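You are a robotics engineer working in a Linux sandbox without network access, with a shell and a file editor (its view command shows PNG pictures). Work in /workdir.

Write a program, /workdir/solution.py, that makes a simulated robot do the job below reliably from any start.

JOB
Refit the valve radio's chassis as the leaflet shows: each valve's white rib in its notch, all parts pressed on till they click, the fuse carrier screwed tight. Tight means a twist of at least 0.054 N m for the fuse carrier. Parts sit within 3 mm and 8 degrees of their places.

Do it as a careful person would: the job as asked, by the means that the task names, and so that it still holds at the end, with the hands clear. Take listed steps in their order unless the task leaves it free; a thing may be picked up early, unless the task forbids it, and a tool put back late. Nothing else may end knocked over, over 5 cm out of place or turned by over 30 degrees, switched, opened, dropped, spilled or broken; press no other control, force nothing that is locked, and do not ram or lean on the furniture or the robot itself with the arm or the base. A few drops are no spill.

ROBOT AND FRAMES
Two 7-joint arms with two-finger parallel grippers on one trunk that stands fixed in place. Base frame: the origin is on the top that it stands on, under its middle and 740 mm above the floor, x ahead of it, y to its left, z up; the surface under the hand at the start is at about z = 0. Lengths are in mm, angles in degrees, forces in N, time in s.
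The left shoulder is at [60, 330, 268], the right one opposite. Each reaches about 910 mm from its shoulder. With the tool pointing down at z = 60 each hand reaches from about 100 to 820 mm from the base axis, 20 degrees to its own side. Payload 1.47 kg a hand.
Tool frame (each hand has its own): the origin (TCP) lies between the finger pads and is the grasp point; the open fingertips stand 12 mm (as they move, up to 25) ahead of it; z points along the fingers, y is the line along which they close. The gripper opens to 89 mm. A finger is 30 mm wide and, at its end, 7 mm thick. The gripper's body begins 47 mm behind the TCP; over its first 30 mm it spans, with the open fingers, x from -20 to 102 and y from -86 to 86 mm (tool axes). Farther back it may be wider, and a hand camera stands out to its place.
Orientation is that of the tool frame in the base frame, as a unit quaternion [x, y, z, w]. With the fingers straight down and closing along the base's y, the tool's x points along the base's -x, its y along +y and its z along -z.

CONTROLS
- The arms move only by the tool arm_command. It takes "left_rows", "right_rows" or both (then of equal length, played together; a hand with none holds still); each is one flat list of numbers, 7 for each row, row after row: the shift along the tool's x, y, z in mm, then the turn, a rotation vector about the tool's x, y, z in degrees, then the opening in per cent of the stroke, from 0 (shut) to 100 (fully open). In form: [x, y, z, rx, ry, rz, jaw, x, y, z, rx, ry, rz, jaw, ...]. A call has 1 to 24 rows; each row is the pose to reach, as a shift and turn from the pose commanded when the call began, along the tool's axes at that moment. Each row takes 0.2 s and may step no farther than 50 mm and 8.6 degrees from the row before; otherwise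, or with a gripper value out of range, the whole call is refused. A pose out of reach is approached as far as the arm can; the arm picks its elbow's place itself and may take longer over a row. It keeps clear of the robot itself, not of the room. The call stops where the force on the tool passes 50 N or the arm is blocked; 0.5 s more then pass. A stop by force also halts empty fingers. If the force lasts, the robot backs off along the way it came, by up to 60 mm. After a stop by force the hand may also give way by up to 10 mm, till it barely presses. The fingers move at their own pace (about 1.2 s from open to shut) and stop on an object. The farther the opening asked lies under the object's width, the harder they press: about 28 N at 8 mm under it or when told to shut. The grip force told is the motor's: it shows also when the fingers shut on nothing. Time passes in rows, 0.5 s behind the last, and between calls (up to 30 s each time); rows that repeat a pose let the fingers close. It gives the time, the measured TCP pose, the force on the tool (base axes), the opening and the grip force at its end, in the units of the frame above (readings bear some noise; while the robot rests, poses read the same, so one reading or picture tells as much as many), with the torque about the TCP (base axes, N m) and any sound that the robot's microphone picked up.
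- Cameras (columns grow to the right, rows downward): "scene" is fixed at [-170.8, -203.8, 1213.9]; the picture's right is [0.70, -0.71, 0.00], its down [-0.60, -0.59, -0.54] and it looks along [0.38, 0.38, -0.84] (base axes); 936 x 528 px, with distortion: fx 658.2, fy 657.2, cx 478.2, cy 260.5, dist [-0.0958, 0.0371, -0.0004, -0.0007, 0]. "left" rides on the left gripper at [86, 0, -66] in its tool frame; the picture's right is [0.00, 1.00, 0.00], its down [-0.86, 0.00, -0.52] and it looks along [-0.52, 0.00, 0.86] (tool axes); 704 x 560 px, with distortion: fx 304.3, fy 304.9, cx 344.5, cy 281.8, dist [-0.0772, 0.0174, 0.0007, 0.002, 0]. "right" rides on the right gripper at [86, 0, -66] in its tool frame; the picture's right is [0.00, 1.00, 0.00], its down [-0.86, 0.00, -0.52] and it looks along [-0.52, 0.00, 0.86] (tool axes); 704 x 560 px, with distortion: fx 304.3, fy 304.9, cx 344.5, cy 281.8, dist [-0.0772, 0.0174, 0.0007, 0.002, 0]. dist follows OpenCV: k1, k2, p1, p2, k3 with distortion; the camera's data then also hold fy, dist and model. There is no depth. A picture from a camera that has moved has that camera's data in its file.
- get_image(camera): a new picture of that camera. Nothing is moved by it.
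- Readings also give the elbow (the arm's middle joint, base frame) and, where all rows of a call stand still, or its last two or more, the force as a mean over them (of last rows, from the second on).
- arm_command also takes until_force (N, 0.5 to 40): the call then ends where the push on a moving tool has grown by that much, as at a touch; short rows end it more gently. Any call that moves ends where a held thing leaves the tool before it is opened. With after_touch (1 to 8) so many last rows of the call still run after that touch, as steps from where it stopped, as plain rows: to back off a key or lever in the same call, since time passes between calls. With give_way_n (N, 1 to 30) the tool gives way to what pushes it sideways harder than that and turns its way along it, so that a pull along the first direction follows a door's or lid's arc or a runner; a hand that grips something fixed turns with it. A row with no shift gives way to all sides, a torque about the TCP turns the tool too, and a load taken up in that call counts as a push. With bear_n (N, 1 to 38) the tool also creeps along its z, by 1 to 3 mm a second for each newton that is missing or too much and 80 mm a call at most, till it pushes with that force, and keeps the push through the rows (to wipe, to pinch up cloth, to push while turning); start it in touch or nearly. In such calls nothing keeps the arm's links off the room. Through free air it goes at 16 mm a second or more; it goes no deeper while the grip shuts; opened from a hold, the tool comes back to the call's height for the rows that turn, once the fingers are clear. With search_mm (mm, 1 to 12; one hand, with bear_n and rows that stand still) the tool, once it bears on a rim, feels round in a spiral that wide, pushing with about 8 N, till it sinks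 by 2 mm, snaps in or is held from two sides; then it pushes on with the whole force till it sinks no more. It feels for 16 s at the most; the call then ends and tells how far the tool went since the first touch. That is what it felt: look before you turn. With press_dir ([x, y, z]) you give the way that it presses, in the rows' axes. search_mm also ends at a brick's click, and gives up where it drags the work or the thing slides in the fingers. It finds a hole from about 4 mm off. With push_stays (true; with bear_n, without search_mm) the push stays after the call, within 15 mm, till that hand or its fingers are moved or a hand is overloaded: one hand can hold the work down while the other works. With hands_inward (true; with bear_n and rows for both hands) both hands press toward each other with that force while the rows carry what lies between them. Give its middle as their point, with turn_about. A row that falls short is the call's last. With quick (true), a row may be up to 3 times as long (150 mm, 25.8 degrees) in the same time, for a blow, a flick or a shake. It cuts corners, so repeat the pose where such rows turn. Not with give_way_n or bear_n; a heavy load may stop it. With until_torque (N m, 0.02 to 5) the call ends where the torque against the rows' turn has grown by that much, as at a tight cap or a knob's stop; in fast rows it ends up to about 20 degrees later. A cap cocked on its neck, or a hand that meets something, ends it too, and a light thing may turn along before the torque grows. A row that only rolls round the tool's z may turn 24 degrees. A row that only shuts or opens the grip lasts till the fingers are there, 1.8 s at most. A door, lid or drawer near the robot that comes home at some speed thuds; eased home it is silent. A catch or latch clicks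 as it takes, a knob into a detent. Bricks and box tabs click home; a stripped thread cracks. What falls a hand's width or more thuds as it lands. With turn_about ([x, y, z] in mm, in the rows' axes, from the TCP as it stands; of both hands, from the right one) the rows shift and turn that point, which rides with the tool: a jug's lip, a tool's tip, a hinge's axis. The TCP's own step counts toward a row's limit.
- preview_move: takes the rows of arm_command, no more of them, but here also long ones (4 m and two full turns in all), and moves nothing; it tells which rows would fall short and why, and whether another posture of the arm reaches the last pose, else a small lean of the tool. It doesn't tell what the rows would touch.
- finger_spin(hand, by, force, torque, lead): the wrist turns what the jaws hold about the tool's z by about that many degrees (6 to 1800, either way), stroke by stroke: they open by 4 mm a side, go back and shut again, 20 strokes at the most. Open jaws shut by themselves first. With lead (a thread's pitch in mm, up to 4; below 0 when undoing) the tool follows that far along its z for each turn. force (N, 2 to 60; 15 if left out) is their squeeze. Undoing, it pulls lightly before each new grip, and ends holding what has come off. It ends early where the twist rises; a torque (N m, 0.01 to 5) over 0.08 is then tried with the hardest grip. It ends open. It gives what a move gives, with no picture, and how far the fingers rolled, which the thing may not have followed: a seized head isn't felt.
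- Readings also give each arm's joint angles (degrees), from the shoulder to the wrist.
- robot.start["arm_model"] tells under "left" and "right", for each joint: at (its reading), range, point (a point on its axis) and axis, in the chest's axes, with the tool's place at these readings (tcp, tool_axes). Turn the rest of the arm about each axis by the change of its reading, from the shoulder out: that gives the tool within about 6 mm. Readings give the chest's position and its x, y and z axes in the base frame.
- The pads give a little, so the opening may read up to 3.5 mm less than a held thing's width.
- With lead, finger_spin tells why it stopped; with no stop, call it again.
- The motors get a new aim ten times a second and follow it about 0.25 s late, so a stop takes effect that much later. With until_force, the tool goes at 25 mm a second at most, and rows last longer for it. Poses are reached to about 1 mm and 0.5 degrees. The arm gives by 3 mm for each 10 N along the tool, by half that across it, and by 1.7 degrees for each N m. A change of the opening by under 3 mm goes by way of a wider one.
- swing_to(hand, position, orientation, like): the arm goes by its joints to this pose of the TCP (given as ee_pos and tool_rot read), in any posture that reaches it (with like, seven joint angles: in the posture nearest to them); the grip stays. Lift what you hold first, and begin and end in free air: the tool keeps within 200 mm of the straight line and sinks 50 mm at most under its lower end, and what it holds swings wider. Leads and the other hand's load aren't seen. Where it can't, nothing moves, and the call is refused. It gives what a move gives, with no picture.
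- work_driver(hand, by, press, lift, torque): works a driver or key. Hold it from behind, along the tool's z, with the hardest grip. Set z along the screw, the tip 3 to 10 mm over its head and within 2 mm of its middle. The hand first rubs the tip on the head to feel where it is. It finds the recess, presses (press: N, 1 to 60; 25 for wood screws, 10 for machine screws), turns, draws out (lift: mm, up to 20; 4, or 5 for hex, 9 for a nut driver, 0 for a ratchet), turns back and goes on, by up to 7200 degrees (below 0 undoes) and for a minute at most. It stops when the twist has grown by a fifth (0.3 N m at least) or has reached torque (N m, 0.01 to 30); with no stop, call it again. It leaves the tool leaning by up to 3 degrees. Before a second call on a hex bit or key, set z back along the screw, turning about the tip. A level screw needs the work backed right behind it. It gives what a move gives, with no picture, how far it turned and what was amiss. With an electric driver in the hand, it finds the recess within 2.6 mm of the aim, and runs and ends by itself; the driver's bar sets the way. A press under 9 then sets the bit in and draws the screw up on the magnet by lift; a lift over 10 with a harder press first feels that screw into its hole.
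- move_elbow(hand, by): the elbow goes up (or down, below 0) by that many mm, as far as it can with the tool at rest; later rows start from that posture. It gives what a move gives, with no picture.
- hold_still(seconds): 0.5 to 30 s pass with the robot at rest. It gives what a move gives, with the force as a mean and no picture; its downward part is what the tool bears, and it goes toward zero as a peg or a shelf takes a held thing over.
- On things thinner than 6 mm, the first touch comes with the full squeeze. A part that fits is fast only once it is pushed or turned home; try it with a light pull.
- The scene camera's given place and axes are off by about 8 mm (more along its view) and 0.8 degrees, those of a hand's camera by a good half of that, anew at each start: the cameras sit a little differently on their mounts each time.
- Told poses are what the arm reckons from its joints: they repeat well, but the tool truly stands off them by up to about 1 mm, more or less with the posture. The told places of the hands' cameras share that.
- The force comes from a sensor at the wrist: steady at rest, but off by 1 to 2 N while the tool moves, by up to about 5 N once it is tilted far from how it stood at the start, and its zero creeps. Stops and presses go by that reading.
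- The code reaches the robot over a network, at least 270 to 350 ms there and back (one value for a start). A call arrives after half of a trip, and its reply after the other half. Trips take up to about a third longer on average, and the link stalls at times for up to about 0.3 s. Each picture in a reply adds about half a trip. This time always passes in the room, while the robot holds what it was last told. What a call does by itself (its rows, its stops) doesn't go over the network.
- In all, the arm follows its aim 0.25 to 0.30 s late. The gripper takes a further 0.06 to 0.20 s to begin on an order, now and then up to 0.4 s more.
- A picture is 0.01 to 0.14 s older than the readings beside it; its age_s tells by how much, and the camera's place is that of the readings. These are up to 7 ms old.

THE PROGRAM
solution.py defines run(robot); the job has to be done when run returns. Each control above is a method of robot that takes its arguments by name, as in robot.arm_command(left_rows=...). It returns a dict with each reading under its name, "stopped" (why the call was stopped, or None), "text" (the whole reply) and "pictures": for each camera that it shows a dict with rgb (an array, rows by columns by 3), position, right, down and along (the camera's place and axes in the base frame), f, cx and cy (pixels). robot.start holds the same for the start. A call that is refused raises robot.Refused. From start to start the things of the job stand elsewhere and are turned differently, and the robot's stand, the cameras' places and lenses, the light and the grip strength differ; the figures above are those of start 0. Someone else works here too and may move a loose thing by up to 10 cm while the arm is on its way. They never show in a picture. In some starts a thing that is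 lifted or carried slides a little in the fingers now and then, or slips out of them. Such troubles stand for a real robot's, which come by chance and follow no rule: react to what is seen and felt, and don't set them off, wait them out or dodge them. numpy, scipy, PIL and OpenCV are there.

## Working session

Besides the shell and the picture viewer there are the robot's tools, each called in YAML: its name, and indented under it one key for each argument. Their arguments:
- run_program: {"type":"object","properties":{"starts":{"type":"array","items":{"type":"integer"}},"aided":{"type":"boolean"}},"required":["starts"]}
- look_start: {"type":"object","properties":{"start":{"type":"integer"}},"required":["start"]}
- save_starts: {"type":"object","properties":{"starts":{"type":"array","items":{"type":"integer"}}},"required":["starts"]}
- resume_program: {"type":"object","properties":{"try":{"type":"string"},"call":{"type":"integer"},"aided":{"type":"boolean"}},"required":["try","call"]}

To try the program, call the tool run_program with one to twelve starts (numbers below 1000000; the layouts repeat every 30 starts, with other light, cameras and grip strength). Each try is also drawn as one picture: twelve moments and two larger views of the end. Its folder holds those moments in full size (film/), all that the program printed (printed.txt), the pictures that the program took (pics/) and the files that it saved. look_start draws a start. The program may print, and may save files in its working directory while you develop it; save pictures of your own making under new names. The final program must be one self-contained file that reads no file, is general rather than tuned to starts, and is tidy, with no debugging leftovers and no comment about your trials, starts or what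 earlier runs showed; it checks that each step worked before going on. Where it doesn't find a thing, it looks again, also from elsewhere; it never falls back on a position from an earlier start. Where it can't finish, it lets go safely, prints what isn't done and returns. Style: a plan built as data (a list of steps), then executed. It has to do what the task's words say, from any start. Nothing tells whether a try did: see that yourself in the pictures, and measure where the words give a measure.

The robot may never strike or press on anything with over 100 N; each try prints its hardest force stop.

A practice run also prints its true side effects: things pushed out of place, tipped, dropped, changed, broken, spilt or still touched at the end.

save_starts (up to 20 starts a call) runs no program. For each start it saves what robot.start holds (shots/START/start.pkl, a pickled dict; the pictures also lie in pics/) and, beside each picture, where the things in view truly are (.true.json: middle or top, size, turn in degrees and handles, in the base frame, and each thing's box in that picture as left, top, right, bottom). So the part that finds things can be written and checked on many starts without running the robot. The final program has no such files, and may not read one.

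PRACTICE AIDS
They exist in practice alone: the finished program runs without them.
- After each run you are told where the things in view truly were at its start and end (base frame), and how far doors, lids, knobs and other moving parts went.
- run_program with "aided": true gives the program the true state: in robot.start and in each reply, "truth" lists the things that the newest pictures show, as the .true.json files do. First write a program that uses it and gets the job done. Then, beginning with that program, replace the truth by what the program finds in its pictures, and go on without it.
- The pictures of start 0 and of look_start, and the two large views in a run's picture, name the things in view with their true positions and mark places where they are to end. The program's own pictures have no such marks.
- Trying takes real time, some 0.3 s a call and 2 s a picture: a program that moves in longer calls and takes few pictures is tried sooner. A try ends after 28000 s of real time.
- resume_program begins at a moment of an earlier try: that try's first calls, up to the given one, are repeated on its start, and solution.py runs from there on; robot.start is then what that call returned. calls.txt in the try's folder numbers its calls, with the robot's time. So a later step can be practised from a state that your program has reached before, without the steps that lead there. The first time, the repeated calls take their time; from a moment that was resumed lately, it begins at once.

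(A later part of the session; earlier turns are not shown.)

```bash
cd /workdir; cat src/d_view.py src/e_room.py src/f_kinds.py
```

```text
# ---------------------------------------------------------------- pictures

class View:
    """One picture with its camera, and the balls that may stand in front of things."""

    def __init__(self, camera, picture, screens, mount=np.zeros(6)):
        self.camera, self.rgb = camera, picture["rgb"]
        self.size = np.array(self.rgb.shape[1::-1])
        self.focal, self.centre = np.array([picture["f"], picture["fy"]]), np.array([picture["cx"], picture["cy"]])
        self.lens = np.array(picture["dist"], float)
        axes = np.array([picture["right"], picture["down"], picture["along"]], float).T
        self.told = (np.array(picture["position"], float), Rotation.from_matrix(axes).as_matrix())
        self.correct(mount)
        self.smooth = cv2.GaussianBlur(self.rgb, (0, 0), 0.6)
        self.robot_depth = self.cover(screens)

    def correct(self, offset):
        """Shift and turn the camera from its told place, in its own axes."""
        self.position, self.axes = self.told[0] + self.told[1] @ offset[:3], self.told[1] @ spin(offset[3:])

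    def project(self, points):
        """Pixels of points; what lies behind or far beside the camera lands outside the picture."""
        local = (points - self.position) @ self.axes
        depth = np.maximum(local[..., 2], np.hypot(local[..., 0], local[..., 1]) / 2.2 + 1e-3)
        x, y = local[..., 0] / depth, local[..., 1] / depth
        k1, k2, p1, p2 = self.lens[:4]
        r2 = x * x + y * y
        radial = 1 + r2 * (k1 + k2 * r2)
        return self.centre + self.focal * np.stack([x * radial + 2 * p1 * x * y + p2 * (r2 + 2 * x * x),
                                                    y * radial + 2 * p2 * x * y + p1 * (r2 + 2 * y * y)], -1)

    def rays(self, pixels):
        flat = ((np.asarray(pixels, float) - self.centre) / self.focal).reshape(-1, 1, 2)
        flat = cv2.undistortPointsIter(flat, np.eye(3), self.lens, None, None, (cv2.TERM_CRITERIA_COUNT, 20, 0))
        return unit(np.c_[flat[:, 0], np.ones(len(flat))] @ self.axes.T).reshape(np.shape(pixels)[:-1] + (3,))

    def on_level(self, pixels, height):
        """Where the pixels' rays meet a level plane."""
        rays = self.rays(pixels)
        return self.position + rays * ((height - self.position[2]) / np.minimum(rays[..., 2], -0.05))[..., None]

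    def outline(self, points):
        return cv2.convexHull(self.project(points).astype(np.float32))[:, 0]

    def cover(self, balls):
        """For each pixel, the distance of the nearest ball that covers it."""
        depth = np.full(self.rgb.shape[:2], 60000, np.uint16)
        offsets = balls[:, :3] - self.position
        ahead = offsets @ self.axes[:, 2] > np.maximum(0.3 * length(offsets), 0.7 * balls[:, 3])
        for i in sorted(np.flatnonzero(ahead), key=lambda i: -length(offsets[i])):
            sight = unit(offsets[i])
            side = unit(np.cross(sight, self.axes[:, 0] + 0.01))
            rim = balls[i, :3] + circle(1.05 * balls[i, 3] + 3, 0, 12) @ np.array([side, np.cross(sight, side), sight])
            cv2.fillConvexPoly(depth, self.outline(rim).round().astype(np.int32), float(length(offsets[i])))
        return depth

    def sees(self, points, margin=3):
        """Which points lie in the picture with none of the robot before them, and their pixels."""
        pixels = self.project(points)
        inside = ((pixels > margin) & (pixels < self.size - 1 - margin)).all(-1)
        column, row = np.moveaxis(pixels.round().clip(0, self.size - 1).astype(int), -1, 0)
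        return inside & (self.robot_depth[row, column] > length(points - self.position)), pixels


def circle(radius, height, count):
    angle = np.linspace(0, 2 * np.pi, count, endpoint=False)
    return np.stack([radius * np.cos(angle), radius * np.sin(angle), np.full(count, float(height))], -1)


def sample(image, pixels):
    """The image's values at any array of pixels."""
    grid = pixels.astype(np.float32).reshape(-1, pixels.shape[-2] if pixels.ndim > 1 else 1, 2)
    values = cv2.remap(image, grid, None, cv2.INTER_LINEAR, borderMode=cv2.BORDER_REPLICATE)
    return values.reshape(pixels.shape[:-1] + image.shape[2:]).astype(np.float32)


def hidden(eye, points, prisms):
    """Which points some of the prisms hide from an eye."""
    offsets = eye - points
    steps = np.minimum(np.arange(6, 160, 11.0), length(offsets)[..., None] - 1)[..., None]
    way = points[..., None, :] + steps * unit(offsets)[..., None, :]
    return (prism_gaps(np.concatenate([way, 0 * steps], -1), prisms) < -0.5).any(-1)


def level_grid(low, high, step, height):
    """Points of a level plane; rows run along y and columns along x."""
    x, y = np.meshgrid(np.arange(low[0], high[0], step), np.arange(low[1], high[1], step))
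    return np.stack([x, y, np.full(x.shape, float(height))], -1)


def tone(rgb):
    return np.log(np.asarray(rgb, np.float32) + 12)


def slopes(function, values):
    """A function's value and its derivatives by each of its arguments."""
    middle = function(values)
    return middle, np.stack([(function(values + 0.01 * step) - middle) / 0.01 for step in np.eye(len(values))], -1)


# ---------------------------------------------------------------- the chassis

PLATE_HALF, PLATE_TOP, PLATE_GREY, WOOD = (175.0, 107.5), 45.0, (102, 100, 91), (115, 85, 50)
Patch = namedtuple("Patch", "centre half height colour around")
# The painted patches of the chassis: rectangles have two half sizes, discs a radius.
PATCHES = [Patch((0, 0), (174.0, 106.6), 43.4, PLATE_GREY, (78, 62, 44)),
           Patch((69.6, -40), (92.7, 15.2), 48, (170, 150, 100), (50, 40, 30)),
           *(Patch(centre, radius, PLATE_TOP, colour, PLATE_GREY) for centre, radius, colour in (
               ((-135, 75), 22.5, (36, 32, 28)), ((-72, 75), 22.5, (150, 143, 135)),
               ((-135, 12), 23.5, (105, 38, 31)), ((-15, 12), 23.5, (138, 100, 38)), ((105, 12), 23.5, (57, 70, 94)),
               ((-148, -62), 15, (47, 86, 51)), ((-103, -62), 15, (161, 132, 35)), ((-58, -62), 15, (84, 52, 93))))]
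TRANSFORMER = ((128, 76), (39, 25))


def patch_edge(patch):
    """Points along a patch's edge, with the outward direction at each."""
    if np.isscalar(patch.half):
        outward = circle(1, 0, int(1.2 * patch.half))
        return (*patch.centre, patch.height) + patch.half * outward, outward
    points, outward = [], []
    for axis, sign in itertools.product((0, 1), (1, -1)):
        for along in np.linspace(6 - patch.half[1 - axis], patch.half[1 - axis] - 6, int(patch.half[1 - axis] / 5)):
            points.append(np.eye(3)[axis] * sign * patch.half[axis] + np.eye(3)[1 - axis] * along)
            outward.append(np.eye(3)[axis] * sign)
    return (*patch.centre, patch.height) + np.array(points), np.array(outward)


def chassis_picture(yaw, step, reach):
    """The empty chassis on the table as seen from above, and the pixels that count."""
    spots = level_grid((-reach, -reach), (reach + 1, reach + 1), step, 0) @ turn(2, yaw)
    picture = np.tile(tone(WOOD), spots.shape[:2] + (1,))
    for patch in PATCHES + [Patch(*TRANSFORMER, 0, (50, 36, 30), None)]:
        offsets = spots[..., :2] - patch.centre
        picture[length(offsets) < patch.half if np.isscalar(patch.half)
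                else (abs(offsets) < patch.half).all(-1)] = tone(patch.colour)
    return picture, (abs(spots[..., :2]) < np.add(PLATE_HALF, 12)).all(-1)


def hues(tones):
    """Colour apart from brightness, and a little of the brightness."""
    return tones @ np.array([[0.7, 0.4, 0.2], [0, -0.8, 0.2], [-0.7, 0.4, 0.2]], np.float32)


def mosaic(views, grid):
    """The tones of a level grid of points, averaged over the pictures, and where they were seen."""
    total, weights = np.zeros(grid.shape, np.float32), np.zeros(grid.shape[:2], np.float32)
    for view in views:
        (seen, pixels), offsets = view.sees(grid), grid - view.position
        weight = seen * (view.focal[0] * offsets[..., 2] / length(offsets) ** 2) ** 4
        total += weight[..., None] * tone(sample(cv2.GaussianBlur(view.smooth, (0, 0), 1), pixels))
        weights += weight
    return total / np.maximum(weights, 1e-9)[..., None], weights > 0.004


def match_chassis(views):
    """The best match of the chassis in some pictures: score, x, y, yaw."""
    step, reach, best = 6.0, 216, (0.0, 0, 0, 0)
    grid = level_grid((-100, -550), (730, 950), step, PLATE_TOP)
    picture, seen = mosaic(views, grid)
    if seen.sum() < 2000:
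        return best
    picture = hues(picture)
    weight = seen.astype(np.float32)
    picture = (picture - picture[seen].mean(0)) * weight[..., None]
    energy = (picture ** 2).sum(-1)

    def correlate(image, kernel):
        return cv2.matchTemplate(image, kernel, cv2.TM_CCORR)

    for yaw in range(0, 360, 5):
        model, counts = chassis_picture(yaw, step, reach)
        model, counts = hues(model), counts.astype(np.float32)
        model = (model - model[counts > 0].mean(0)) * counts[..., None]
        area = np.maximum(correlate(weight, counts), 1)
        sums = [(correlate(picture[..., c], counts), correlate(weight, model[..., c])) for c in range(3)]
        joint = correlate(picture, model) - sum(a * b for a, b in sums) / area
        spread = correlate(energy, counts) - sum(a * a for a, _ in sums) / area
        score = joint / np.sqrt(np.maximum(spread, 5) * (model ** 2).sum())
        row, column = np.unravel_index(score.argmax(), score.shape)
        best = max(best, (score[row, column], *(grid[row, column, :2] + reach), yaw))
    return best


class Chassis:
    """The chassis' place and the hand cameras' seats on their mounts, refined by every picture of it."""

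    MOUNT = np.array([3.3, 3.3, 6.5, 0.35, 0.35, 0.35])
    ARM_ERROR = np.array([0.5, 0.5, 0.4, 0.1, 0.1, 0.1])
    CREEP = np.r_[np.zeros(12), 0.03, 0.03, 0, 0.005]
    SLOTS = {"left": slice(0, 6), "right": slice(6, 12)}

    def __init__(self):
        self.state = np.zeros(16)
        self.spread = np.diag(np.r_[self.MOUNT, self.MOUNT, np.ones(4)] ** 2)
        edges = [patch_edge(patch) for patch in PATCHES]
        self.points, self.outward = (np.concatenate(each) for each in zip(*edges))
        self.contrast = np.concatenate([np.tile(np.subtract(patch.around, patch.colour), (len(points), 1))
                                        for patch, (points, _) in zip(PATCHES, edges)])

    def guess(self, x, y, yaw):
        self.state[12:] = x, y, 0, yaw
        self.spread[12:], self.spread[:, 12:] = 0, 0
        self.spread[12:, 12:] = np.diag(np.array([6, 6, 0.3, 2]) ** 2)

    @property
    def yaw(self):
        return self.state[15]

    def place(self, points):
        """Points given in the chassis' frame, in the base frame."""
        return self.state[12:15] + np.asarray(points, float) @ turn(2, self.yaw).T

    def mount(self, camera):
        return self.state[self.SLOTS[camera]] if camera in HANDS else np.zeros(6)

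    def fit(self, view, mounted):
        """Refine by the edges in a hand's picture; returns how many edge points were due and how many fit."""
        links = np.zeros((10, 22))
        links[:6, self.SLOTS[view.camera]] = links[:6, 16:] = np.eye(6)
        links[6:, 12:16] = np.eye(4)
        prior = np.r_[self.state, np.zeros(6)]
        spread = np.zeros((22, 22))
        spread[:16, :16], spread[16:, 16:] = self.spread + np.diag(self.CREEP ** 2), np.diag(self.ARM_ERROR ** 2)

        def placed(values, points=self.points):
            view.correct(values[:6])
            return values[6:9] + points @ turn(2, values[9]).T

        state = prior
        doubt = np.sqrt(np.diag(links @ spread @ links.T))
        for window in (12, 9, 6, 4, 3, 2, 2)[0 if doubt.max() > 2.5 else 2:]:
            pixels, rates = slopes(lambda values: view.project(placed(values)), links @ state)
            along, across = (view.project(placed(links @ state, self.points + step)) - pixels
                             for step in (np.cross(UP, self.outward), self.outward))
            normals = unit(along[:, ::-1] * (1, -1))
            normals *= np.sign((normals * across).sum(-1))[:, None]
            points = placed(links @ state)
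            due = (view.sees(points, window + 2)[0] & ((normals * across).sum(-1) > 0.3)
                   & ~hidden(view.position, points, mounted))
            if due.sum() < 40:
                view.correct(self.mount(view.camera))
                return int(due.sum()), 0
            shifts, found = edge_shifts(view.smooth, pixels, normals, self.contrast, window)
            found &= due
            rates, start = np.einsum("ni,nij->nj", normals, rates)[found] @ links, state
            for _ in range(4):
                misses = shifts[found] - rates @ (state - start)
                weights = 1 / (0.4 + window / 10) ** 2 / (1 + (misses / (0.2 * window + 0.1)) ** 2)
                information = np.linalg.inv(spread) + rates.T @ (weights[:, None] * rates)
                state = prior + np.linalg.solve(information, rates.T @ (weights * (shifts[found] + rates @ (start - prior))))
        good = int((abs(misses) < 0.8).sum())
        if good < max(40, 0.45 * due.sum()):
            view.correct(self.mount(view.camera))
            return int(due.sum()), 0
        self.state, self.spread = state[:16], np.linalg.inv(information)[:16, :16]
        view.correct((links @ state)[:6])
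        return int(due.sum()), good


def edge_shifts(image, pixels, normals, contrast, window):
    """How far along each normal an edge of the expected colour contrast lies, and whether there is one."""
    steps = np.arange(-window - 0.75, window + 0.8, 0.25)
    profile = sample(image, pixels[:, None] + normals[:, None] * steps[:, None])
    change = profile[:, 6:] - profile[:, :-6]
    wanted = (change * unit(contrast)[:, None]).sum(-1)
    strength = wanted - 0.7 * np.sqrt(np.maximum((change ** 2).sum(-1) - wanted ** 2, 0))
    peak = strength.argmax(1)
    inner = peak.clip(1, strength.shape[1] - 2)
    before, at, after = (wanted[np.arange(len(peak)), inner + k] for k in (-1, 0, 1))
    fine = (0.5 * (before - after) / np.minimum(before - 2 * at + after, -1e-4)).clip(-2, 2)
    return steps[3:-3][inner] + 0.25 * fine, (peak == inner) & (strength.max(1) > 0.05 * length(contrast))

# ---------------------------------------------------------------- the room

MAST = [prism((0, 0), (0, 0), 0, 62, 50), prism((-19, 0), (91, 30), 0, 106, bottom=84),
        prism((-5, 0), (30, 25), 0, 90), prism((19, 0), (3, 0), 0, 1000, 19, 100, -0.23)]
ARM_FEET = [each for x, y, _ in SHOULDER.values()
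            for each in (prism((x, y), (0, 0), 0, 14, 64), prism((x - 70, y), (30, 25), 0, 70))]
LEAFLET_HALF, LEAFLET_RISE = 210.0, np.array([152.0, 0, 267])


def find_leaflet(views, near):
    """Score, middle of the foot and yaw of the leaning leaflet, by its white margin."""
    rise, reach = unit(LEAFLET_RISE), length(LEAFLET_RISE)
    border = [(across, up, 0, sign) for across in np.linspace(-195, 195, 14) for up, sign in ((0, -1), (reach, 1))]
    border += [(sign * LEAFLET_HALF, up, sign, 0) for up in np.linspace(15, reach - 15, 10) for sign in (-1, 1)]
    border, frame = np.array(border), np.array([(0, 1, 0), rise])
    best = np.array([500.0, near, 0])
    for spans, step, band in (((130, 220, 12), (10, 10, 3), 9), ((12, 12, 3), (3, 3, 1), 4), ((3, 3, 1), (1, 1, 0.5), 3)):
        tries = best + np.array(list(itertools.product(*(np.arange(-a, a + 0.1, b) for a, b in zip(spans, step)))))
        total, count = np.zeros((2, len(tries), len(border)), np.float32)
        for view in views:
            white = cv2.GaussianBlur(tone(view.smooth.min(-1)), (0, 0), band / 5)
            (seen, inner), (also, outer) = (
                view.sees((border[:, :2] + side * border[:, 2:]) @ frame @ turn(2, -tries[:, 2])
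                          + (tries * (1, 1, 0))[:, None]) for side in (-band, band))
            seen &= also
            total += seen * (sample(white, inner) - sample(white, outer)).clip(-0.3, 0.5)
            count += seen
        scores = (total / (count + 0.3)).mean(-1)
        best = tries[scores.argmax()]
    return (scores.max(), *best)


def table_edge(views, axis, span, start):
    """How far the wood is seen to reach along x or y from a start, and whether it ends there."""
    low, high = np.zeros(2), np.zeros(2)
    low[axis], high[axis], (low[1 - axis], high[1 - axis]) = start, start + 700, span
    tones, seen = mosaic(views, level_grid(low, high, 4, 0))
    warmth = np.moveaxis(np.where(seen, tones[..., 0] - tones[..., 2], np.nan), 1 - axis, 0)
    known = np.cumprod(np.isfinite(warmth).sum(1) >= 10).sum()
    if known < 12:
        return start, False
    warmth = np.nanpercentile(warmth[:known], 60, axis=1)
    bare = np.convolve(warmth < np.median(warmth[:10]) - 0.2, np.ones(3), "valid") == 3
    return start + 4.0 * (bare.argmax() if bare.any() else known), bool(bare.any())

# ---------------------------------------------------------------- the parts

@dataclass(frozen=True)
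class Kind:
    """A kind of part in its own frame: z up from its foot, x toward its rib or across a flat side."""
    name: str
    profile: tuple          # pairs of height and radius; for a box, of height and half size along x
    floor: float = 0.0      # the fingertips stay above this height
    entry: float = 0.0      # how far above its seat it may first touch
    breadth: float = 0.0    # a box's half size along y
    symmetry: int = 0       # how many turns about z look alike; 0 for a round part

    @property
    def height(self):
        return self.profile[-1][0]

    @property
    def radius(self):
        return max(radius for _, radius in self.profile)

    @property
    def keyed(self):
        return self.symmetry == 1

    def waist(self):
        """Heights, a millimetre apart, at which it is at its widest."""
        heights = np.arange(self.height)
        return heights[np.interp(heights, *zip(*self.profile)) > self.radius - 0.8]

    def rings(self, count=24):
        """Its surface as level rings of points."""
        if not self.breadth:
            return np.array([circle(radius, height, count) for height, radius in self.profile])
        square = circle(1, 0, count)
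        square /= abs(square).max(-1, keepdims=True)
        return np.array([square * (radius, self.breadth, 0) + height * UP for height, radius in self.profile])

    def balls(self):
        radius = math.hypot(self.radius, self.breadth)
        count = math.ceil(self.height / radius)
        return np.array([(0, 0, z, 1.1 * radius) for z in (np.arange(count) + 0.5) * self.height / count])


RIB_RADIUS = 13.9
VALVE_BASE = ((0, 12.3), (19.9, 12.3))
SMALL_VALVE = VALVE_BASE + ((20, 13), (26, 14.3), (54, 14.3), (65, 8.5), (68, 3.6), (76, 3.4))
KNOB = Kind("brown knob", ((0, 14), (17.5, 14), (20, 11.5)), 5, 13)
COILS = [Kind(colour + " coil", ((0, 10.5), (36, 10.5)), 14, 19) for colour in ("purple", "yellow", "green")]
LINK = Kind("white voltage link", ((0, 7), (24, 7)), 11, 9, 12, 2)
FUSE = Kind("fuse carrier", ((0, 4.5), (11.9, 4.5), (12, 9.5), (26.5, 9.5), (28, 8)), 14, 10)
CAPACITOR = Kind("orange capacitor", ((0, 12.3), (56.5, 12.3), (58, 11)), 24, 13)
FILTER = Kind("square filter can", ((0, 15.5), (52, 15.5)), 18, 41, 15.5, 4)
BLUE, GOLD, RED = (Kind(colour + " valve", SMALL_VALVE, 28, 11, 0, 1) for colour in ("blue", "gold", "red"))
SILVER = Kind("silver valve", VALVE_BASE + ((20, 14), (26, 16.5), (74, 16.5), (85, 11), (92, 2)), 36, 11, 0, 1)
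BLACK = Kind("black valve", VALVE_BASE + ((20, 13), (57, 20.5), (61, 20.5), (74, 13.6), (86, 13), (93, 8.5), (96, 1)), 46, 11, 0, 1)
CAN = Kind("screening can", ((0, 19.5), (64, 19.5)), 36, 77)
BLOCK = Kind("wooden block", ((0, 22), (12, 22)), breadth=22, symmetry=4)
KINDS = [KNOB, *COILS, LINK, FUSE, CAPACITOR, FILTER, BLUE, GOLD, RED, SILVER, BLACK, CAN, BLOCK]
```

```bash
cd /workdir; cat src/g_parts.py src/h_bench.py
```

```text
@dataclass(eq=False)
class Thing:
    """One part, where it was last seen."""
    kind: Kind
    foot: np.ndarray
    axes: np.ndarray
    doubt: float = 0.0      # how far off its place may be
    trust: float = 0.0      # how much speaks for its being there
    seen: int = 0           # the number of the last look that showed it
    stripes: np.ndarray = field(default_factory=lambda: np.zeros((2, 180)))
    failed: list = field(default_factory=list)      # the hands and tool axes with which it has been tried
    misfits: list = field(default_factory=list)     # the steps in whose place it sits without a click

    @property
    def middle(self):
        return self.foot + self.axes[:, 2] * self.kind.height / 2

    @property
    def standing(self):
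        return self.axes[2, 2] > 0.95

    def rings(self, count=24):
        return self.foot + self.kind.rings(count) @ self.axes.T

    def prism(self):
        kind, top = self.kind, self.rings(8)[..., 2].max()
        if abs(self.axes[2, 2]) < 0.95:
            return prism(self.middle, (kind.height / 2, max(kind.radius, kind.breadth)), bearing(self.axes[:, 2]), top)
        if kind.breadth:
            return prism(self.middle, (kind.radius, kind.breadth), bearing(self.axes[:, 0]), top)
        return prism(self.middle, (0, 0), 0, top, kind.radius)

    def moved(self, change):
        """The same part shifted, and turned about its middle."""
        axes = spin(change[3:]) @ self.axes
        return Thing(self.kind, self.middle + change[:3] - axes[:, 2] * self.kind.height / 2, axes)

    def balls(self):
        return carry_balls(self.kind.balls(), self.foot, self.axes)

    def overlaps(self, other):
        return ball_gap(self.balls(), other.balls()) < -8

    def merge(self, other):
        """Take in a new sight of the same part."""
        self.trust = min(self.trust + other.trust, 4)
        moved = length(other.middle - self.middle) > 4 + 2 * (self.doubt + other.doubt)
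        self.stripes = other.stripes + self.stripes * (not moved)
        if moved or other.doubt < self.doubt + 0.3:
            self.foot, self.doubt = other.foot, other.doubt
            if not self.standing:
                self.axes = other.axes
            elif self.kind.breadth:
                change = bearing(other.axes[:, 0]) - bearing(self.axes[:, 0])
                self.axes = turn(2, wrap(change, 360 / self.kind.symmetry)) @ self.axes


def lying(kind, middle, heading):
    """A part on its side, its top toward this heading."""
    axes = turn(2, heading) @ turn(1, 90)
    return Thing(kind, middle - axes[:, 2] * kind.height / 2, axes)


# ---------------------------------------------------------------- finding parts in a picture

def unpack_network():
    """The layers of the small network that tells the kinds of part from the background."""
    packed = zlib.decompress(base64.b85decode("".join(NETWORK.split())))
    layers, at = {}, 0
    for name, (taps, inputs, outputs) in NETWORK_SHAPE.items():
        scale, bias = np.frombuffer(packed, "<f2", 2 * outputs, at).astype(np.float32).reshape(2, -1)
        weights = np.frombuffer(packed, np.int8, taps * inputs * outputs, at + 4 * outputs)
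        layers[name] = weights.reshape(taps, inputs, outputs) * scale, bias
        at += 4 * outputs + weights.size
    return layers


def run_network(layers, rgb):
    """At half size, for each pixel: log odds of background and of each kind, height on the part, log odds of a rib."""
    def mix(name, image):
        return image @ layers[name][0][0] + layers[name][1]

    def convolve(name, image, spread=1):
        (weights, bias), (rows, columns, _) = layers[name], image.shape
        padded = np.pad(np.maximum(image, 0), ((spread, spread), (spread, spread), (0, 0)))
        image = image + bias
        for tap, (i, j) in zip(weights, itertools.product((0, spread, 2 * spread), repeat=2)):
            image += padded[i:i + rows, j:j + columns] @ tap
        return image

    def gather(image, size):
        patches = np.lib.stride_tricks.sliding_window_view(image, (size, size, image.shape[2]))[::2, ::2]
        return patches.reshape(*patches.shape[:2], -1)

    rows, columns, _ = rgb.shape
    image = (tone(rgb) - np.float32((4.7, 4.5, 4.2))) @ np.float32(((0.6, 1.8, 1.5), (0.6, 0, -3), (0.6, -1.8, 1.5)))
    image = np.pad(image, ((1, 1 + -rows % 16), (1, 1 + -columns % 16), (0, 0)), "edge")
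    levels = [convolve("e1", mix("stem", gather(image, 4)))]
    for level in "234":
        levels.append(convolve("e" + level, mix("d" + level, gather(np.maximum(levels[-1], 0), 2))))
    image = convolve("f4", levels.pop(), 2)
    for level in "321":
        image = convolve("g" + level, levels.pop() + mix("u" + level, np.maximum(image, 0)).repeat(2, 0).repeat(2, 1))
    return mix("out", np.maximum(image, 0))[:rows // 2, :columns // 2]


def segment(layers, view, expected):
    """Chances of the kinds, heights on the parts and chances of a rib; what is near is judged in a halved picture."""
    outputs = run_network(layers, view.rgb)
    size = outputs.shape[1::-1]
    pixels = level_grid((0, 0), view.size, 16, 0)[..., :2] + 8
    ground = cv2.resize(length(view.on_level(pixels, 10) - view.position), size)
    near = (view.focal[0] / np.minimum(ground, view.cover(expected)[::2, ::2]) - 1.6).clip(0, 0.6) / 0.6
    if near.any():
        coarse = cv2.resize(run_network(layers, cv2.resize(view.rgb, size, interpolation=cv2.INTER_AREA)), size)
        outputs = outputs + near[..., None].astype(np.float32) * (coarse - outputs)
    odds = np.exp(outputs[..., :-2] - outputs[..., :-2].max(-1, keepdims=True))
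    return (odds / odds.sum(-1, keepdims=True), (outputs[..., -2].clip(-1, 1) + 1) / 2,
            (np.tanh(outputs[..., -1] / 2) + 1) / 2)


class Sighting:
    """The parts in one picture: fits their shapes to the pixels that the network gives to their kind."""

    SLIDE, SLIDE_AND_TURN = np.eye(6)[[0, 1]], np.eye(6)[[0, 1, 5]]
    FAINTEST, LEASH = 0.6, 30.0

    def __init__(self, view, layers, fixed, expected):
        self.view, self.fixed = view, fixed
        balls = np.concatenate([np.zeros((0, 4))] + [thing.balls() for thing in expected])
        self.chances, self.heights, self.ribs = segment(layers, view, balls)
        self.labels = self.chances.argmax(-1)
        self.unclaimed = self.labels > 0
        self.chassis_due, self.chassis_found, self.true_eye = 0, 0, (view.position, view.axes)

    def as_told(self, point):
        """Where a point of the chassis lies as the arm reckons it in this posture."""
        return self.view.position + self.view.axes @ ((point - self.true_eye[0]) @ self.true_eye[1])

    def scale(self, point):
        """Pixels to a millimetre at a point."""
        return self.view.focal[0] / length(point - self.view.position)

    def weight(self, thing):
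        return min(self.scale(thing.middle), 1.7) ** 2 * (self.scale(thing.middle) > self.FAINTEST)

    def hold(self, thing):
        """Leave out a part that is in the hand, and what lies behind it."""
        self.claim(thing)
        self.view.robot_depth = np.minimum(self.view.robot_depth, self.view.cover(thing.balls()))

    def hulls(self, thing):
        """The thing's slices, each as its outline's corners in space and in the picture."""
        rings = thing.rings()
        slices = np.concatenate([rings[:-1], rings[1:]], 1)
        pixels = self.view.project(slices)
        corners = [cv2.convexHull(each.astype(np.float32), returnPoints=False)[:, 0] for each in pixels]
        return [(slices[i, which], pixels[i, which]) for i, which in enumerate(corners)]

    def contour(self, thing):
        """Points on the thing's outline, and the outward direction in the picture at each."""
        hulls, points, normals = self.hulls(thing), [], []
        outward = [unit((np.roll(pixels, -1, 0) - pixels)[:, ::-1] * (1, -1)) for _, pixels in hulls]
        for (corners, pixels), directions in zip(hulls, outward):
            run = np.r_[0, np.cumsum(length(np.roll(pixels, -1, 0) - pixels))]
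            edge, share = np.divmod(np.interp(np.arange(1, run[-1], 3), run, np.arange(len(run))), 1)
            edge = edge.astype(int)
            points.append(corners[edge] + share[:, None] * (np.roll(corners, -1, 0) - corners)[edge])
            normals.append(directions[edge])
        points, normals = np.concatenate(points), np.concatenate(normals)
        probes = self.view.project(points) + 0.3 * normals
        outer = np.all([(probes @ directions.T > (pixels * directions).sum(-1)).any(-1)
                        for (_, pixels), directions in zip(hulls, outward)], 0)
        return points[outer], normals[outer]

    def silhouette(self, thing):
        mask = np.zeros(self.labels.shape, np.uint8)
        for _, pixels in self.hulls(thing):
            cv2.fillConvexPoly(mask, (8 * pixels - 4).round().astype(np.int32), 1, cv2.LINE_4, 4)
        return mask

    def in_sight(self, points):
        return self.view.sees(points)[0] & ~hidden(self.view.position, points, self.fixed)

    def refine(self, thing, moves):
        """Shift and turn a thing, by these moves only, till its outline lies on the edge of its pixels."""
        own = np.dstack([self.chances[..., KINDS.index(thing.kind) + 1], self.chances[..., 0]])
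        total, information = np.zeros(len(moves)), np.eye(len(moves)) / self.LEASH ** 2
        scale, fitted = self.scale(thing.middle), thing.moved(np.zeros(6))
        for window in 3 + scale * np.array([7, 4, 2, 1]):
            points, normals = self.contour(fitted)
            seen = self.in_sight(points)
            if seen.sum() < 8:
                break
            points, normals = points[seen], normals[seen]
            pixels, steps = self.view.project(points), np.arange(-window, window + 0.1, 0.5)
            inside, ground = np.moveaxis(sample(own, (pixels[:, None] + normals[:, None] * steps[:, None] - 0.5) / 2), -1, 0)
            lead, rows = inside - ground, np.arange(len(points))
            edges = (lead[:, :-1] > 0) & (lead[:, 1:] <= 0) & (inside[:, :-1] > 0.3)
            at = np.where(edges, abs(steps[:-1] + 0.25), np.inf).argmin(1)
            shifts = steps[at] + 0.5 * lead[rows, at] / np.maximum(lead[rows, at] - lead[rows, at + 1], 1e-6)
            flows = moves[:, None, :3] + np.cross(np.radians(moves[:, None, 3:]), points - fitted.middle)
            rates = ((self.view.project(points + 0.1 * flows) - pixels) * normals).sum(-1).T / 0.1
            change = np.zeros(len(moves))
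            for _ in range(3):
                weights = edges.any(1) / (1 + ((shifts - rates @ change) / (0.25 * window)) ** 2) / 6
                information = rates.T @ (weights[:, None] * rates) + np.eye(len(moves)) / self.LEASH ** 2
                change = np.linalg.solve(information, rates.T @ (weights * shifts) - total / self.LEASH ** 2)
            total += change
            fitted = thing.moved(total @ moves)
        fitted.doubt = math.sqrt(np.linalg.inv(information)[:2, :2].trace()) + 0.3 / scale
        return fitted

    def support(self, thing):
        """How much of the thing is in plain view, and how much of that is shown as its kind."""
        rings = thing.rings(8)
        rings = 0.7 * rings + 0.3 * rings.mean(1, keepdims=True)
        levels = np.linspace(0.1, 0.9, 7) * thing.kind.height
        shares = np.array([np.interp(levels, [z for z, _ in thing.kind.profile], row) for row in np.eye(len(rings))])
        points = np.tensordot(shares.T, rings, 1).reshape(-1, 3)
        column, row = (self.view.project(points) // 2).clip(0, self.view.size // 2 - 1).astype(int).T
        own = self.labels[row, column] == KINDS.index(thing.kind) + 1
        plain = self.in_sight(points) & (own | (self.labels[row, column] == 0))
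        return plain.mean(), own[plain].mean() if plain.any() else 0.0

    def claim(self, thing):
        """Mark a thing's pixels as accounted for."""
        own = self.labels == KINDS.index(thing.kind) + 1
        self.unclaimed &= ~(own & (cv2.dilate(self.silhouette(thing), np.ones((5, 5))) > 0))

    def guesses(self, kind, pixels, heights, level):
        """Ways in which a part of this kind could make these pixels: standing, then lying."""
        votes = self.view.on_level(pixels, level + heights * kind.height)
        few = votes[::1 + len(votes) // 150]
        crowd = length(few[:, None, :2] - few[:, :2]) < 1.2 * kind.radius + kind.breadth / 2
        foot = np.r_[few[crowd[crowd.sum(1).argmax()], :2].mean(0), level]
        foot[:2] += 0.4 * kind.radius * unit(foot - self.view.position)[:2]
        for yaw in np.arange(0, 360 / kind.symmetry, 30) if kind.breadth else [0]:
            yield Thing(kind, foot, turn(2, yaw))
        spots = self.view.on_level(pixels, level + kind.radius)
        middle = spots.mean(0)
        uphill = (heights - heights.mean()) @ (spots - middle)
        longest = np.linalg.svd(spots - middle, full_matrices=False)[2][0]
        for way in (longest * np.sign(longest @ uphill + 1e-9), uphill):
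            yield lying(kind, middle, bearing(way))

    def agreement(self, thing, patch):
        """How well a thing's silhouette and the heights on it agree with a patch of pixels, 0 to 1."""
        mask = self.silhouette(thing) > 0
        row, column = np.nonzero(mask & patch)
        if len(row) < 4:
            return 0.0
        rays = self.view.rays(np.c_[column, row][::1 + len(row) // 100] * 2 + 0.5)
        heights = self.heights[row, column][::1 + len(row) // 100] * thing.kind.height
        spines = thing.foot + heights[:, None] * thing.axes[:, 2] - self.view.position
        apart = length(np.cross(spines, rays)) - math.hypot(thing.kind.radius, thing.kind.breadth)
        plain, shown = self.support(thing)
        return shown * (plain > 0.2) * math.sqrt(len(row) / patch.sum()) * (apart < 3).mean()

    def things(self, bears):
        """The parts that account for the unclaimed pixels; bears tells where a part can rest."""
        found = []
        for label in np.unique(self.labels[self.unclaimed]):
            kind = KINDS[label - 1]
            for _ in range(6):
                count, patches, sizes, _ = cv2.connectedComponentsWithStats(
                    (self.unclaimed & (self.labels == label)).astype(np.uint8))
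                if count < 2 or sizes[1:, cv2.CC_STAT_AREA].max() < 10:
                    break
                patch = patches == 1 + sizes[1:, cv2.CC_STAT_AREA].argmax()
                thing = self.explain(kind, patch, bears)
                if thing:
                    found.append(thing)
                    self.claim(thing)
                else:
                    self.unclaimed &= ~patch
        return found

    def explain(self, kind, patch, bears):
        row, column = np.nonzero(patch)
        pixels, best, chosen = np.c_[column, row] * 2 + 0.5, 0.5, None
        for level in (0.0, PLATE_TOP):
            spot = self.view.on_level(pixels.mean(0), level + kind.radius)
            scale = self.scale(spot)
            if scale < self.FAINTEST or not bears(spot, level, 25) or 4 * len(row) < 0.6 * (scale * kind.radius) ** 2:
                continue
            for guess in self.guesses(kind, pixels, self.heights[row, column], level):
                if guess.standing or best < 0.85:
                    thing = self.refine(guess, self.SLIDE if guess.standing and not kind.breadth else self.SLIDE_AND_TURN)
                    score = self.agreement(thing, patch) - 0.1 * (not thing.standing) - 0.1 * (level > 0)
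                    if score > best and bears(thing.middle, level):
                        best, chosen = score, thing
        if chosen is None or chosen.doubt > 10:
            return None
        chosen.doubt += 20 * max(0.0, 0.85 - best)
        chosen.trust = self.weight(chosen) * min(1.0, 2.5 * (best - 0.5)) * self.support(chosen)[0]
        if kind.keyed and chosen.standing and self.scale(chosen.foot) > 1:
            chosen.stripes = self.stripes(chosen)
        return chosen

    def stripes(self, thing):
        """Round a standing valve's base, in steps of 2 degrees: the weighted chance of its rib, and the weights."""
        outward = circle(1, 0, 180)
        points = thing.foot + RIB_RADIUS * outward[:, None] + np.outer((3.5, 6.5, 9.5, 12.5), UP)
        offsets = self.view.position - points
        facing = (unit(offsets) * outward[:, None]).sum(-1)[:, 0]
        eave = max((radius - RIB_RADIUS) / (height - 10.5) for height, radius in thing.kind.profile[2:])
        cells = (self.view.project(points) - 0.5) / 2
        own = sample(self.chances[..., KINDS.index(thing.kind) + 1], cells)
        plain = (self.in_sight(points) & (own > 0.3)).all(1) & (facing > 0.22 + 0.6 * eave)
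        weights = plain * (facing * self.view.focal[0] / length(offsets[:, 0])) ** 4
        return np.array([weights * sample(self.ribs, cells).mean(1), weights])


def rib_bearing(stripes):
    """Where the white rib points, or None where it has not been seen."""
    chance = stripes[0] / (stripes[1] + 0.01)
    peak = np.convolve(np.tile(chance, 3), np.ones(7), "same")[180:360].argmax()
    near = np.arange(peak - 9, peak + 10)
    if chance[peak] < 0.55 or stripes[1, near[3:-3] % 180].min() < 0.08:
        return None
    return 2 * np.average(near, weights=np.maximum(chance[near % 180] - 0.3 * chance[peak], 0))


# ---------------------------------------------------------------- what the pictures have shown of the table

# What stands up from the bare chassis: middle, radius and top.
STUBS = [*(((u, v), 17, 55) for u, v in ((-135, 75), (-72, 75), (-135, 12), (-15, 12), (105, 12))),
         *(((u, 75), 15.5, 57) for u in (-12, 45)), *(((u, 12), 13, 84) for u in (-75, 45)),
         *(((u, -62), 4, 63) for u in (-148, -103, -58)), *(((u, -80), 4, 60) for u in (5, 69, 133)),
         ((109, 76), 14, 90), ((146, 76), 9, 95)]
CAMERA = np.array([86.4, 0, -66.3])
TALLEST = max(kind.height for kind in KINDS)


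def level_prism(top):
    return prism((0, 0), (3000, 3000), 0, top)


class Bench:
    """The walls, the leaflet, the chassis and the parts, as far as they have been seen."""

    def __init__(self, arms):
        self.arms, self.layers, self.chassis = arms, unpack_network(), Chassis()
        self.edges = np.array([660, max((arms.balls("left") @ (0, 1, 0, 1)).max() + 20, SHOULDER["left"][1] + 170)])
        self.edge_found = False
        self.leaflet = None
        self.loose, self.fitted = [], []
        self.looks = 0
        self.cells = level_grid((-30, -630), (720, 1100), 30, 20).reshape(-1, 3)
        self.covered = np.zeros(len(self.cells))

    def walls(self, margin=0):
        """The walls behind the table's far and left edges."""
        back, left = self.edges + 15 - margin
        return [prism((back + 1000, 0), (1000, 3000), 0, 3000), prism((0, left + 1000), (3000, 1000), 0, 3000)]

    def room(self):
        """The robot's stand, the walls, the leaflet, and the other kit to its right."""
        prisms = MAST + ARM_FEET + self.walls()
        if self.leaflet is None:
            return prisms + [prism((1430, 0), (1000, 3000), 0, 275), level_prism(150)]
        (x, y, yaw), (run, _, top) = self.leaflet, LEAFLET_RISE
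        return prisms + [prism(turn(2, yaw) @ (102, 0, 0) + (x, y, 0), (110, LEAFLET_HALF + 3), yaw, top, lean=run / top),
                         prism((x + 100, y - 1250), (150, 550), 0, 300), prism((400, y - 1200), (400, 550), 0, 150)]

    def built(self):
        """The chassis with all that stands on it."""
        place, yaw = self.chassis.place, self.chassis.yaw
        return ([prism(place((0, 0, 0)), PLATE_HALF, yaw, PLATE_TOP),
                 prism(place((*TRANSFORMER[0], 0)), TRANSFORMER[1], yaw, 82)]
                + [prism(place((*middle, 0)), (0, 0), 0, top, radius) for middle, radius, top in STUBS]
                + [self.seated(step).prism() for step in self.fitted])

    def screens(self):
        """The large things that may hide a part."""
        return MAST + (self.built()[:2] if self.leaflet else [])

    def obstacles(self, but=None):
        """What a gripper has to keep clear of when it goes down, beside the table itself."""
        return self.room() + self.built() + [thing.prism() for thing in self.loose if thing is not but]

    def airspace(self):
        """What a swing has to keep clear of, wherever the loose parts may be by now."""
        if self.leaflet is None:
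            return self.room()
        return self.room() + self.skyline()

    def skyline(self):
        standing = self.built() + [thing.prism() for thing in self.loose]
        return [each for each in standing if each.top > TALLEST + 1] + [level_prism(TALLEST)]

    def seated(self, step):
        """A step's part as it is to sit."""
        return Thing(step.kind, self.chassis.place(step.seat), turn(2, self.chassis.yaw - 90 * step.kind.keyed))

    def off_chassis(self, points):
        """How far points lie outside the chassis' outline."""
        local = (points - self.chassis.place((0, 0, 0))) @ turn(2, self.chassis.yaw)
        return (abs(local[..., :2]) - PLATE_HALF).max(-1)

    def on_table(self, points, margin=0):
        """Which points lie on the stretch of the table that belongs to the job."""
        return ((points[..., :2] < self.edges - margin) & (points[..., :2] > (margin - 50, self.leaflet[1] - 570))).all(-1)

    def bears(self, spot, level, slack=0):
        """Whether a part at this spot can rest at this height: on the chassis, or on the free table."""
        if level:
            return self.off_chassis(spot) < 5 + slack
        taken = MAST + ARM_FEET + self.built()[:1]
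        return self.on_table(spot, -30) and prism_gaps(np.r_[spot[:2], 3, 0], taken) > -slack

    def view(self, camera, pictures=None):
        picture = (pictures or self.arms.robot.get_image(camera=camera)["pictures"])[camera]
        if camera in HANDS:
            position, axes = self.arms.pose(camera)
            picture = {**picture, "position": position + axes @ CAMERA}
        robot = np.concatenate([self.arms.balls(hand, laden=False) for hand in HANDS])
        return View(camera, picture, robot, self.chassis.mount(camera))

    def locate(self, views):
        """Find the chassis, and the leaflet behind it, in some pictures; tells whether both were there."""
        score, x, y, yaw = match_chassis(views)
        if score < 0.25:
            return False
        self.chassis.guess(x, y, yaw)
        if not sum(self.chassis.fit(view, self.built())[1] for view in views if view.camera in HANDS):
            return False
        for view in views:
            view.correct(self.chassis.mount(view.camera))
        self.cells[:, 2] = 20 + PLATE_TOP * (self.off_chassis(self.cells) < 0)
        if self.leaflet is None:
            score, *leaflet = find_leaflet(views, y)
            self.leaflet = leaflet if score > 0.12 else None
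        return self.leaflet is not None

    def measure_edges(self, views):
        x, y, _ = self.leaflet
        back = table_edge(views, 0, (y + 250, y + 500), x)[0]
        left, self.edge_found = table_edge(views, 1, (50, 480), y + 300)
        self.edges = np.array([max(back, x + LEAFLET_RISE[0] + 30), left if self.edge_found else max(left, self.edges[1])])

    def look(self, hand, held=None):
        """Take a picture with a hand's camera and learn from it; the held part's pixels are left out."""
        view, seated = self.view(hand), [self.seated(step) for step in self.fitted]
        sighting = Sighting(view, self.layers, self.screens(), self.loose + seated + [held] * bool(held))
        if held:
            sighting.hold(held)
        sighting.chassis_due, sighting.chassis_found = self.chassis.fit(view, self.built())
        sighting.true_eye = view.position, view.axes
        view.correct(self.chassis.mount(hand))
        for thing in seated:
            sighting.claim(thing)
        self.looks += 1
        self.absorb(sighting, seated)
        self.covered = np.maximum(self.covered, self.clarity(view.position, view.axes, self.cells, self.arms.balls(hand)))
        return sighting

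    def clarity(self, eye, axes, points, own):
        """In how many pixels a millimetre of level ground at these points shows to a hand's camera."""
        offsets = points - eye
        local, distance = offsets @ axes, length(offsets)
        clarity = (abs(local[:, :2]) < local[:, 2:] * (1.05, 0.85)).all(-1) * 304 * -offsets[:, 2] / distance ** 2
        shown = np.flatnonzero(clarity > 0.2)
        balls = np.concatenate([own, *(self.arms.balls(hand)[:8] for hand in HANDS)])
        along = unit(offsets[shown]) @ (balls[:, :3] - eye).T
        near = (along > balls[:, 3]) & (along < distance[shown, None])
        blocked = (near & (length(balls[:, :3] - eye) ** 2 - along ** 2 < (balls[:, 3] + 5) ** 2)).any(-1)
        clarity[shown[blocked | hidden(eye, points[shown], self.screens())]] = 0
        return clarity * (clarity > 0.2)

    def absorb(self, sighting, seated):
        """Weigh the parts found in a picture against those known."""
        fresh = [thing for thing in sighting.things(self.bears) if not any(map(thing.overlaps, seated))]
        for known in self.loose:
            known.doubt = min(known.doubt + 0.2, max(known.doubt, 3))
            same = [thing for thing in fresh if thing.kind is known.kind and thing.standing == known.standing
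                    and length(thing.middle - known.middle) < min(10 + 2 * (thing.doubt + known.doubt), 28)]
            if same:
                fresh.remove(same[0])
                known.merge(same[0])
                known.seen = self.looks
                continue
            plain, shown = sighting.support(known)
            if plain > 0.6 and shown < 0.2:
                known.trust -= 2 * plain * sighting.weight(known)
        for thing in fresh:
            thing.seen = self.looks
            for known in self.loose:
                if known.trust > 0 and known.overlaps(thing):
                    known.trust, thing.trust = known.trust - max(thing.trust, 0), thing.trust - known.trust
        self.loose = [thing for thing in self.loose + fresh if thing.trust > 0]
        for thing in self.loose:
            if thing.kind.keyed and thing.standing:
                thing.axes = turn(2, rib_bearing(thing.stripes) or 0)

    def stock(self, kind):
        """The loose parts of a kind, the surest first."""
        return sorted((thing for thing in self.loose if thing.kind is kind), key=lambda thing: -thing.trust)

    def loosen(self, balls):
        """Count the snapped part that these balls touch as loose again, standing in its place."""
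        gaps = {step: prism_gaps(balls, [self.seated(step).prism()]).min() for step in self.fitted if step.kind is not FUSE}
        if gaps and min(gaps.values()) < 6:
            step = min(gaps, key=gaps.get)
            thing = self.seated(step)
            thing.trust = 4
            thing.stripes = np.array([abs(wrap(np.arange(0, 360, 2) - bearing(thing.axes[:, 0]))) < 7, np.ones(180)])
            self.fitted.remove(step)
            self.loose.append(thing)
```

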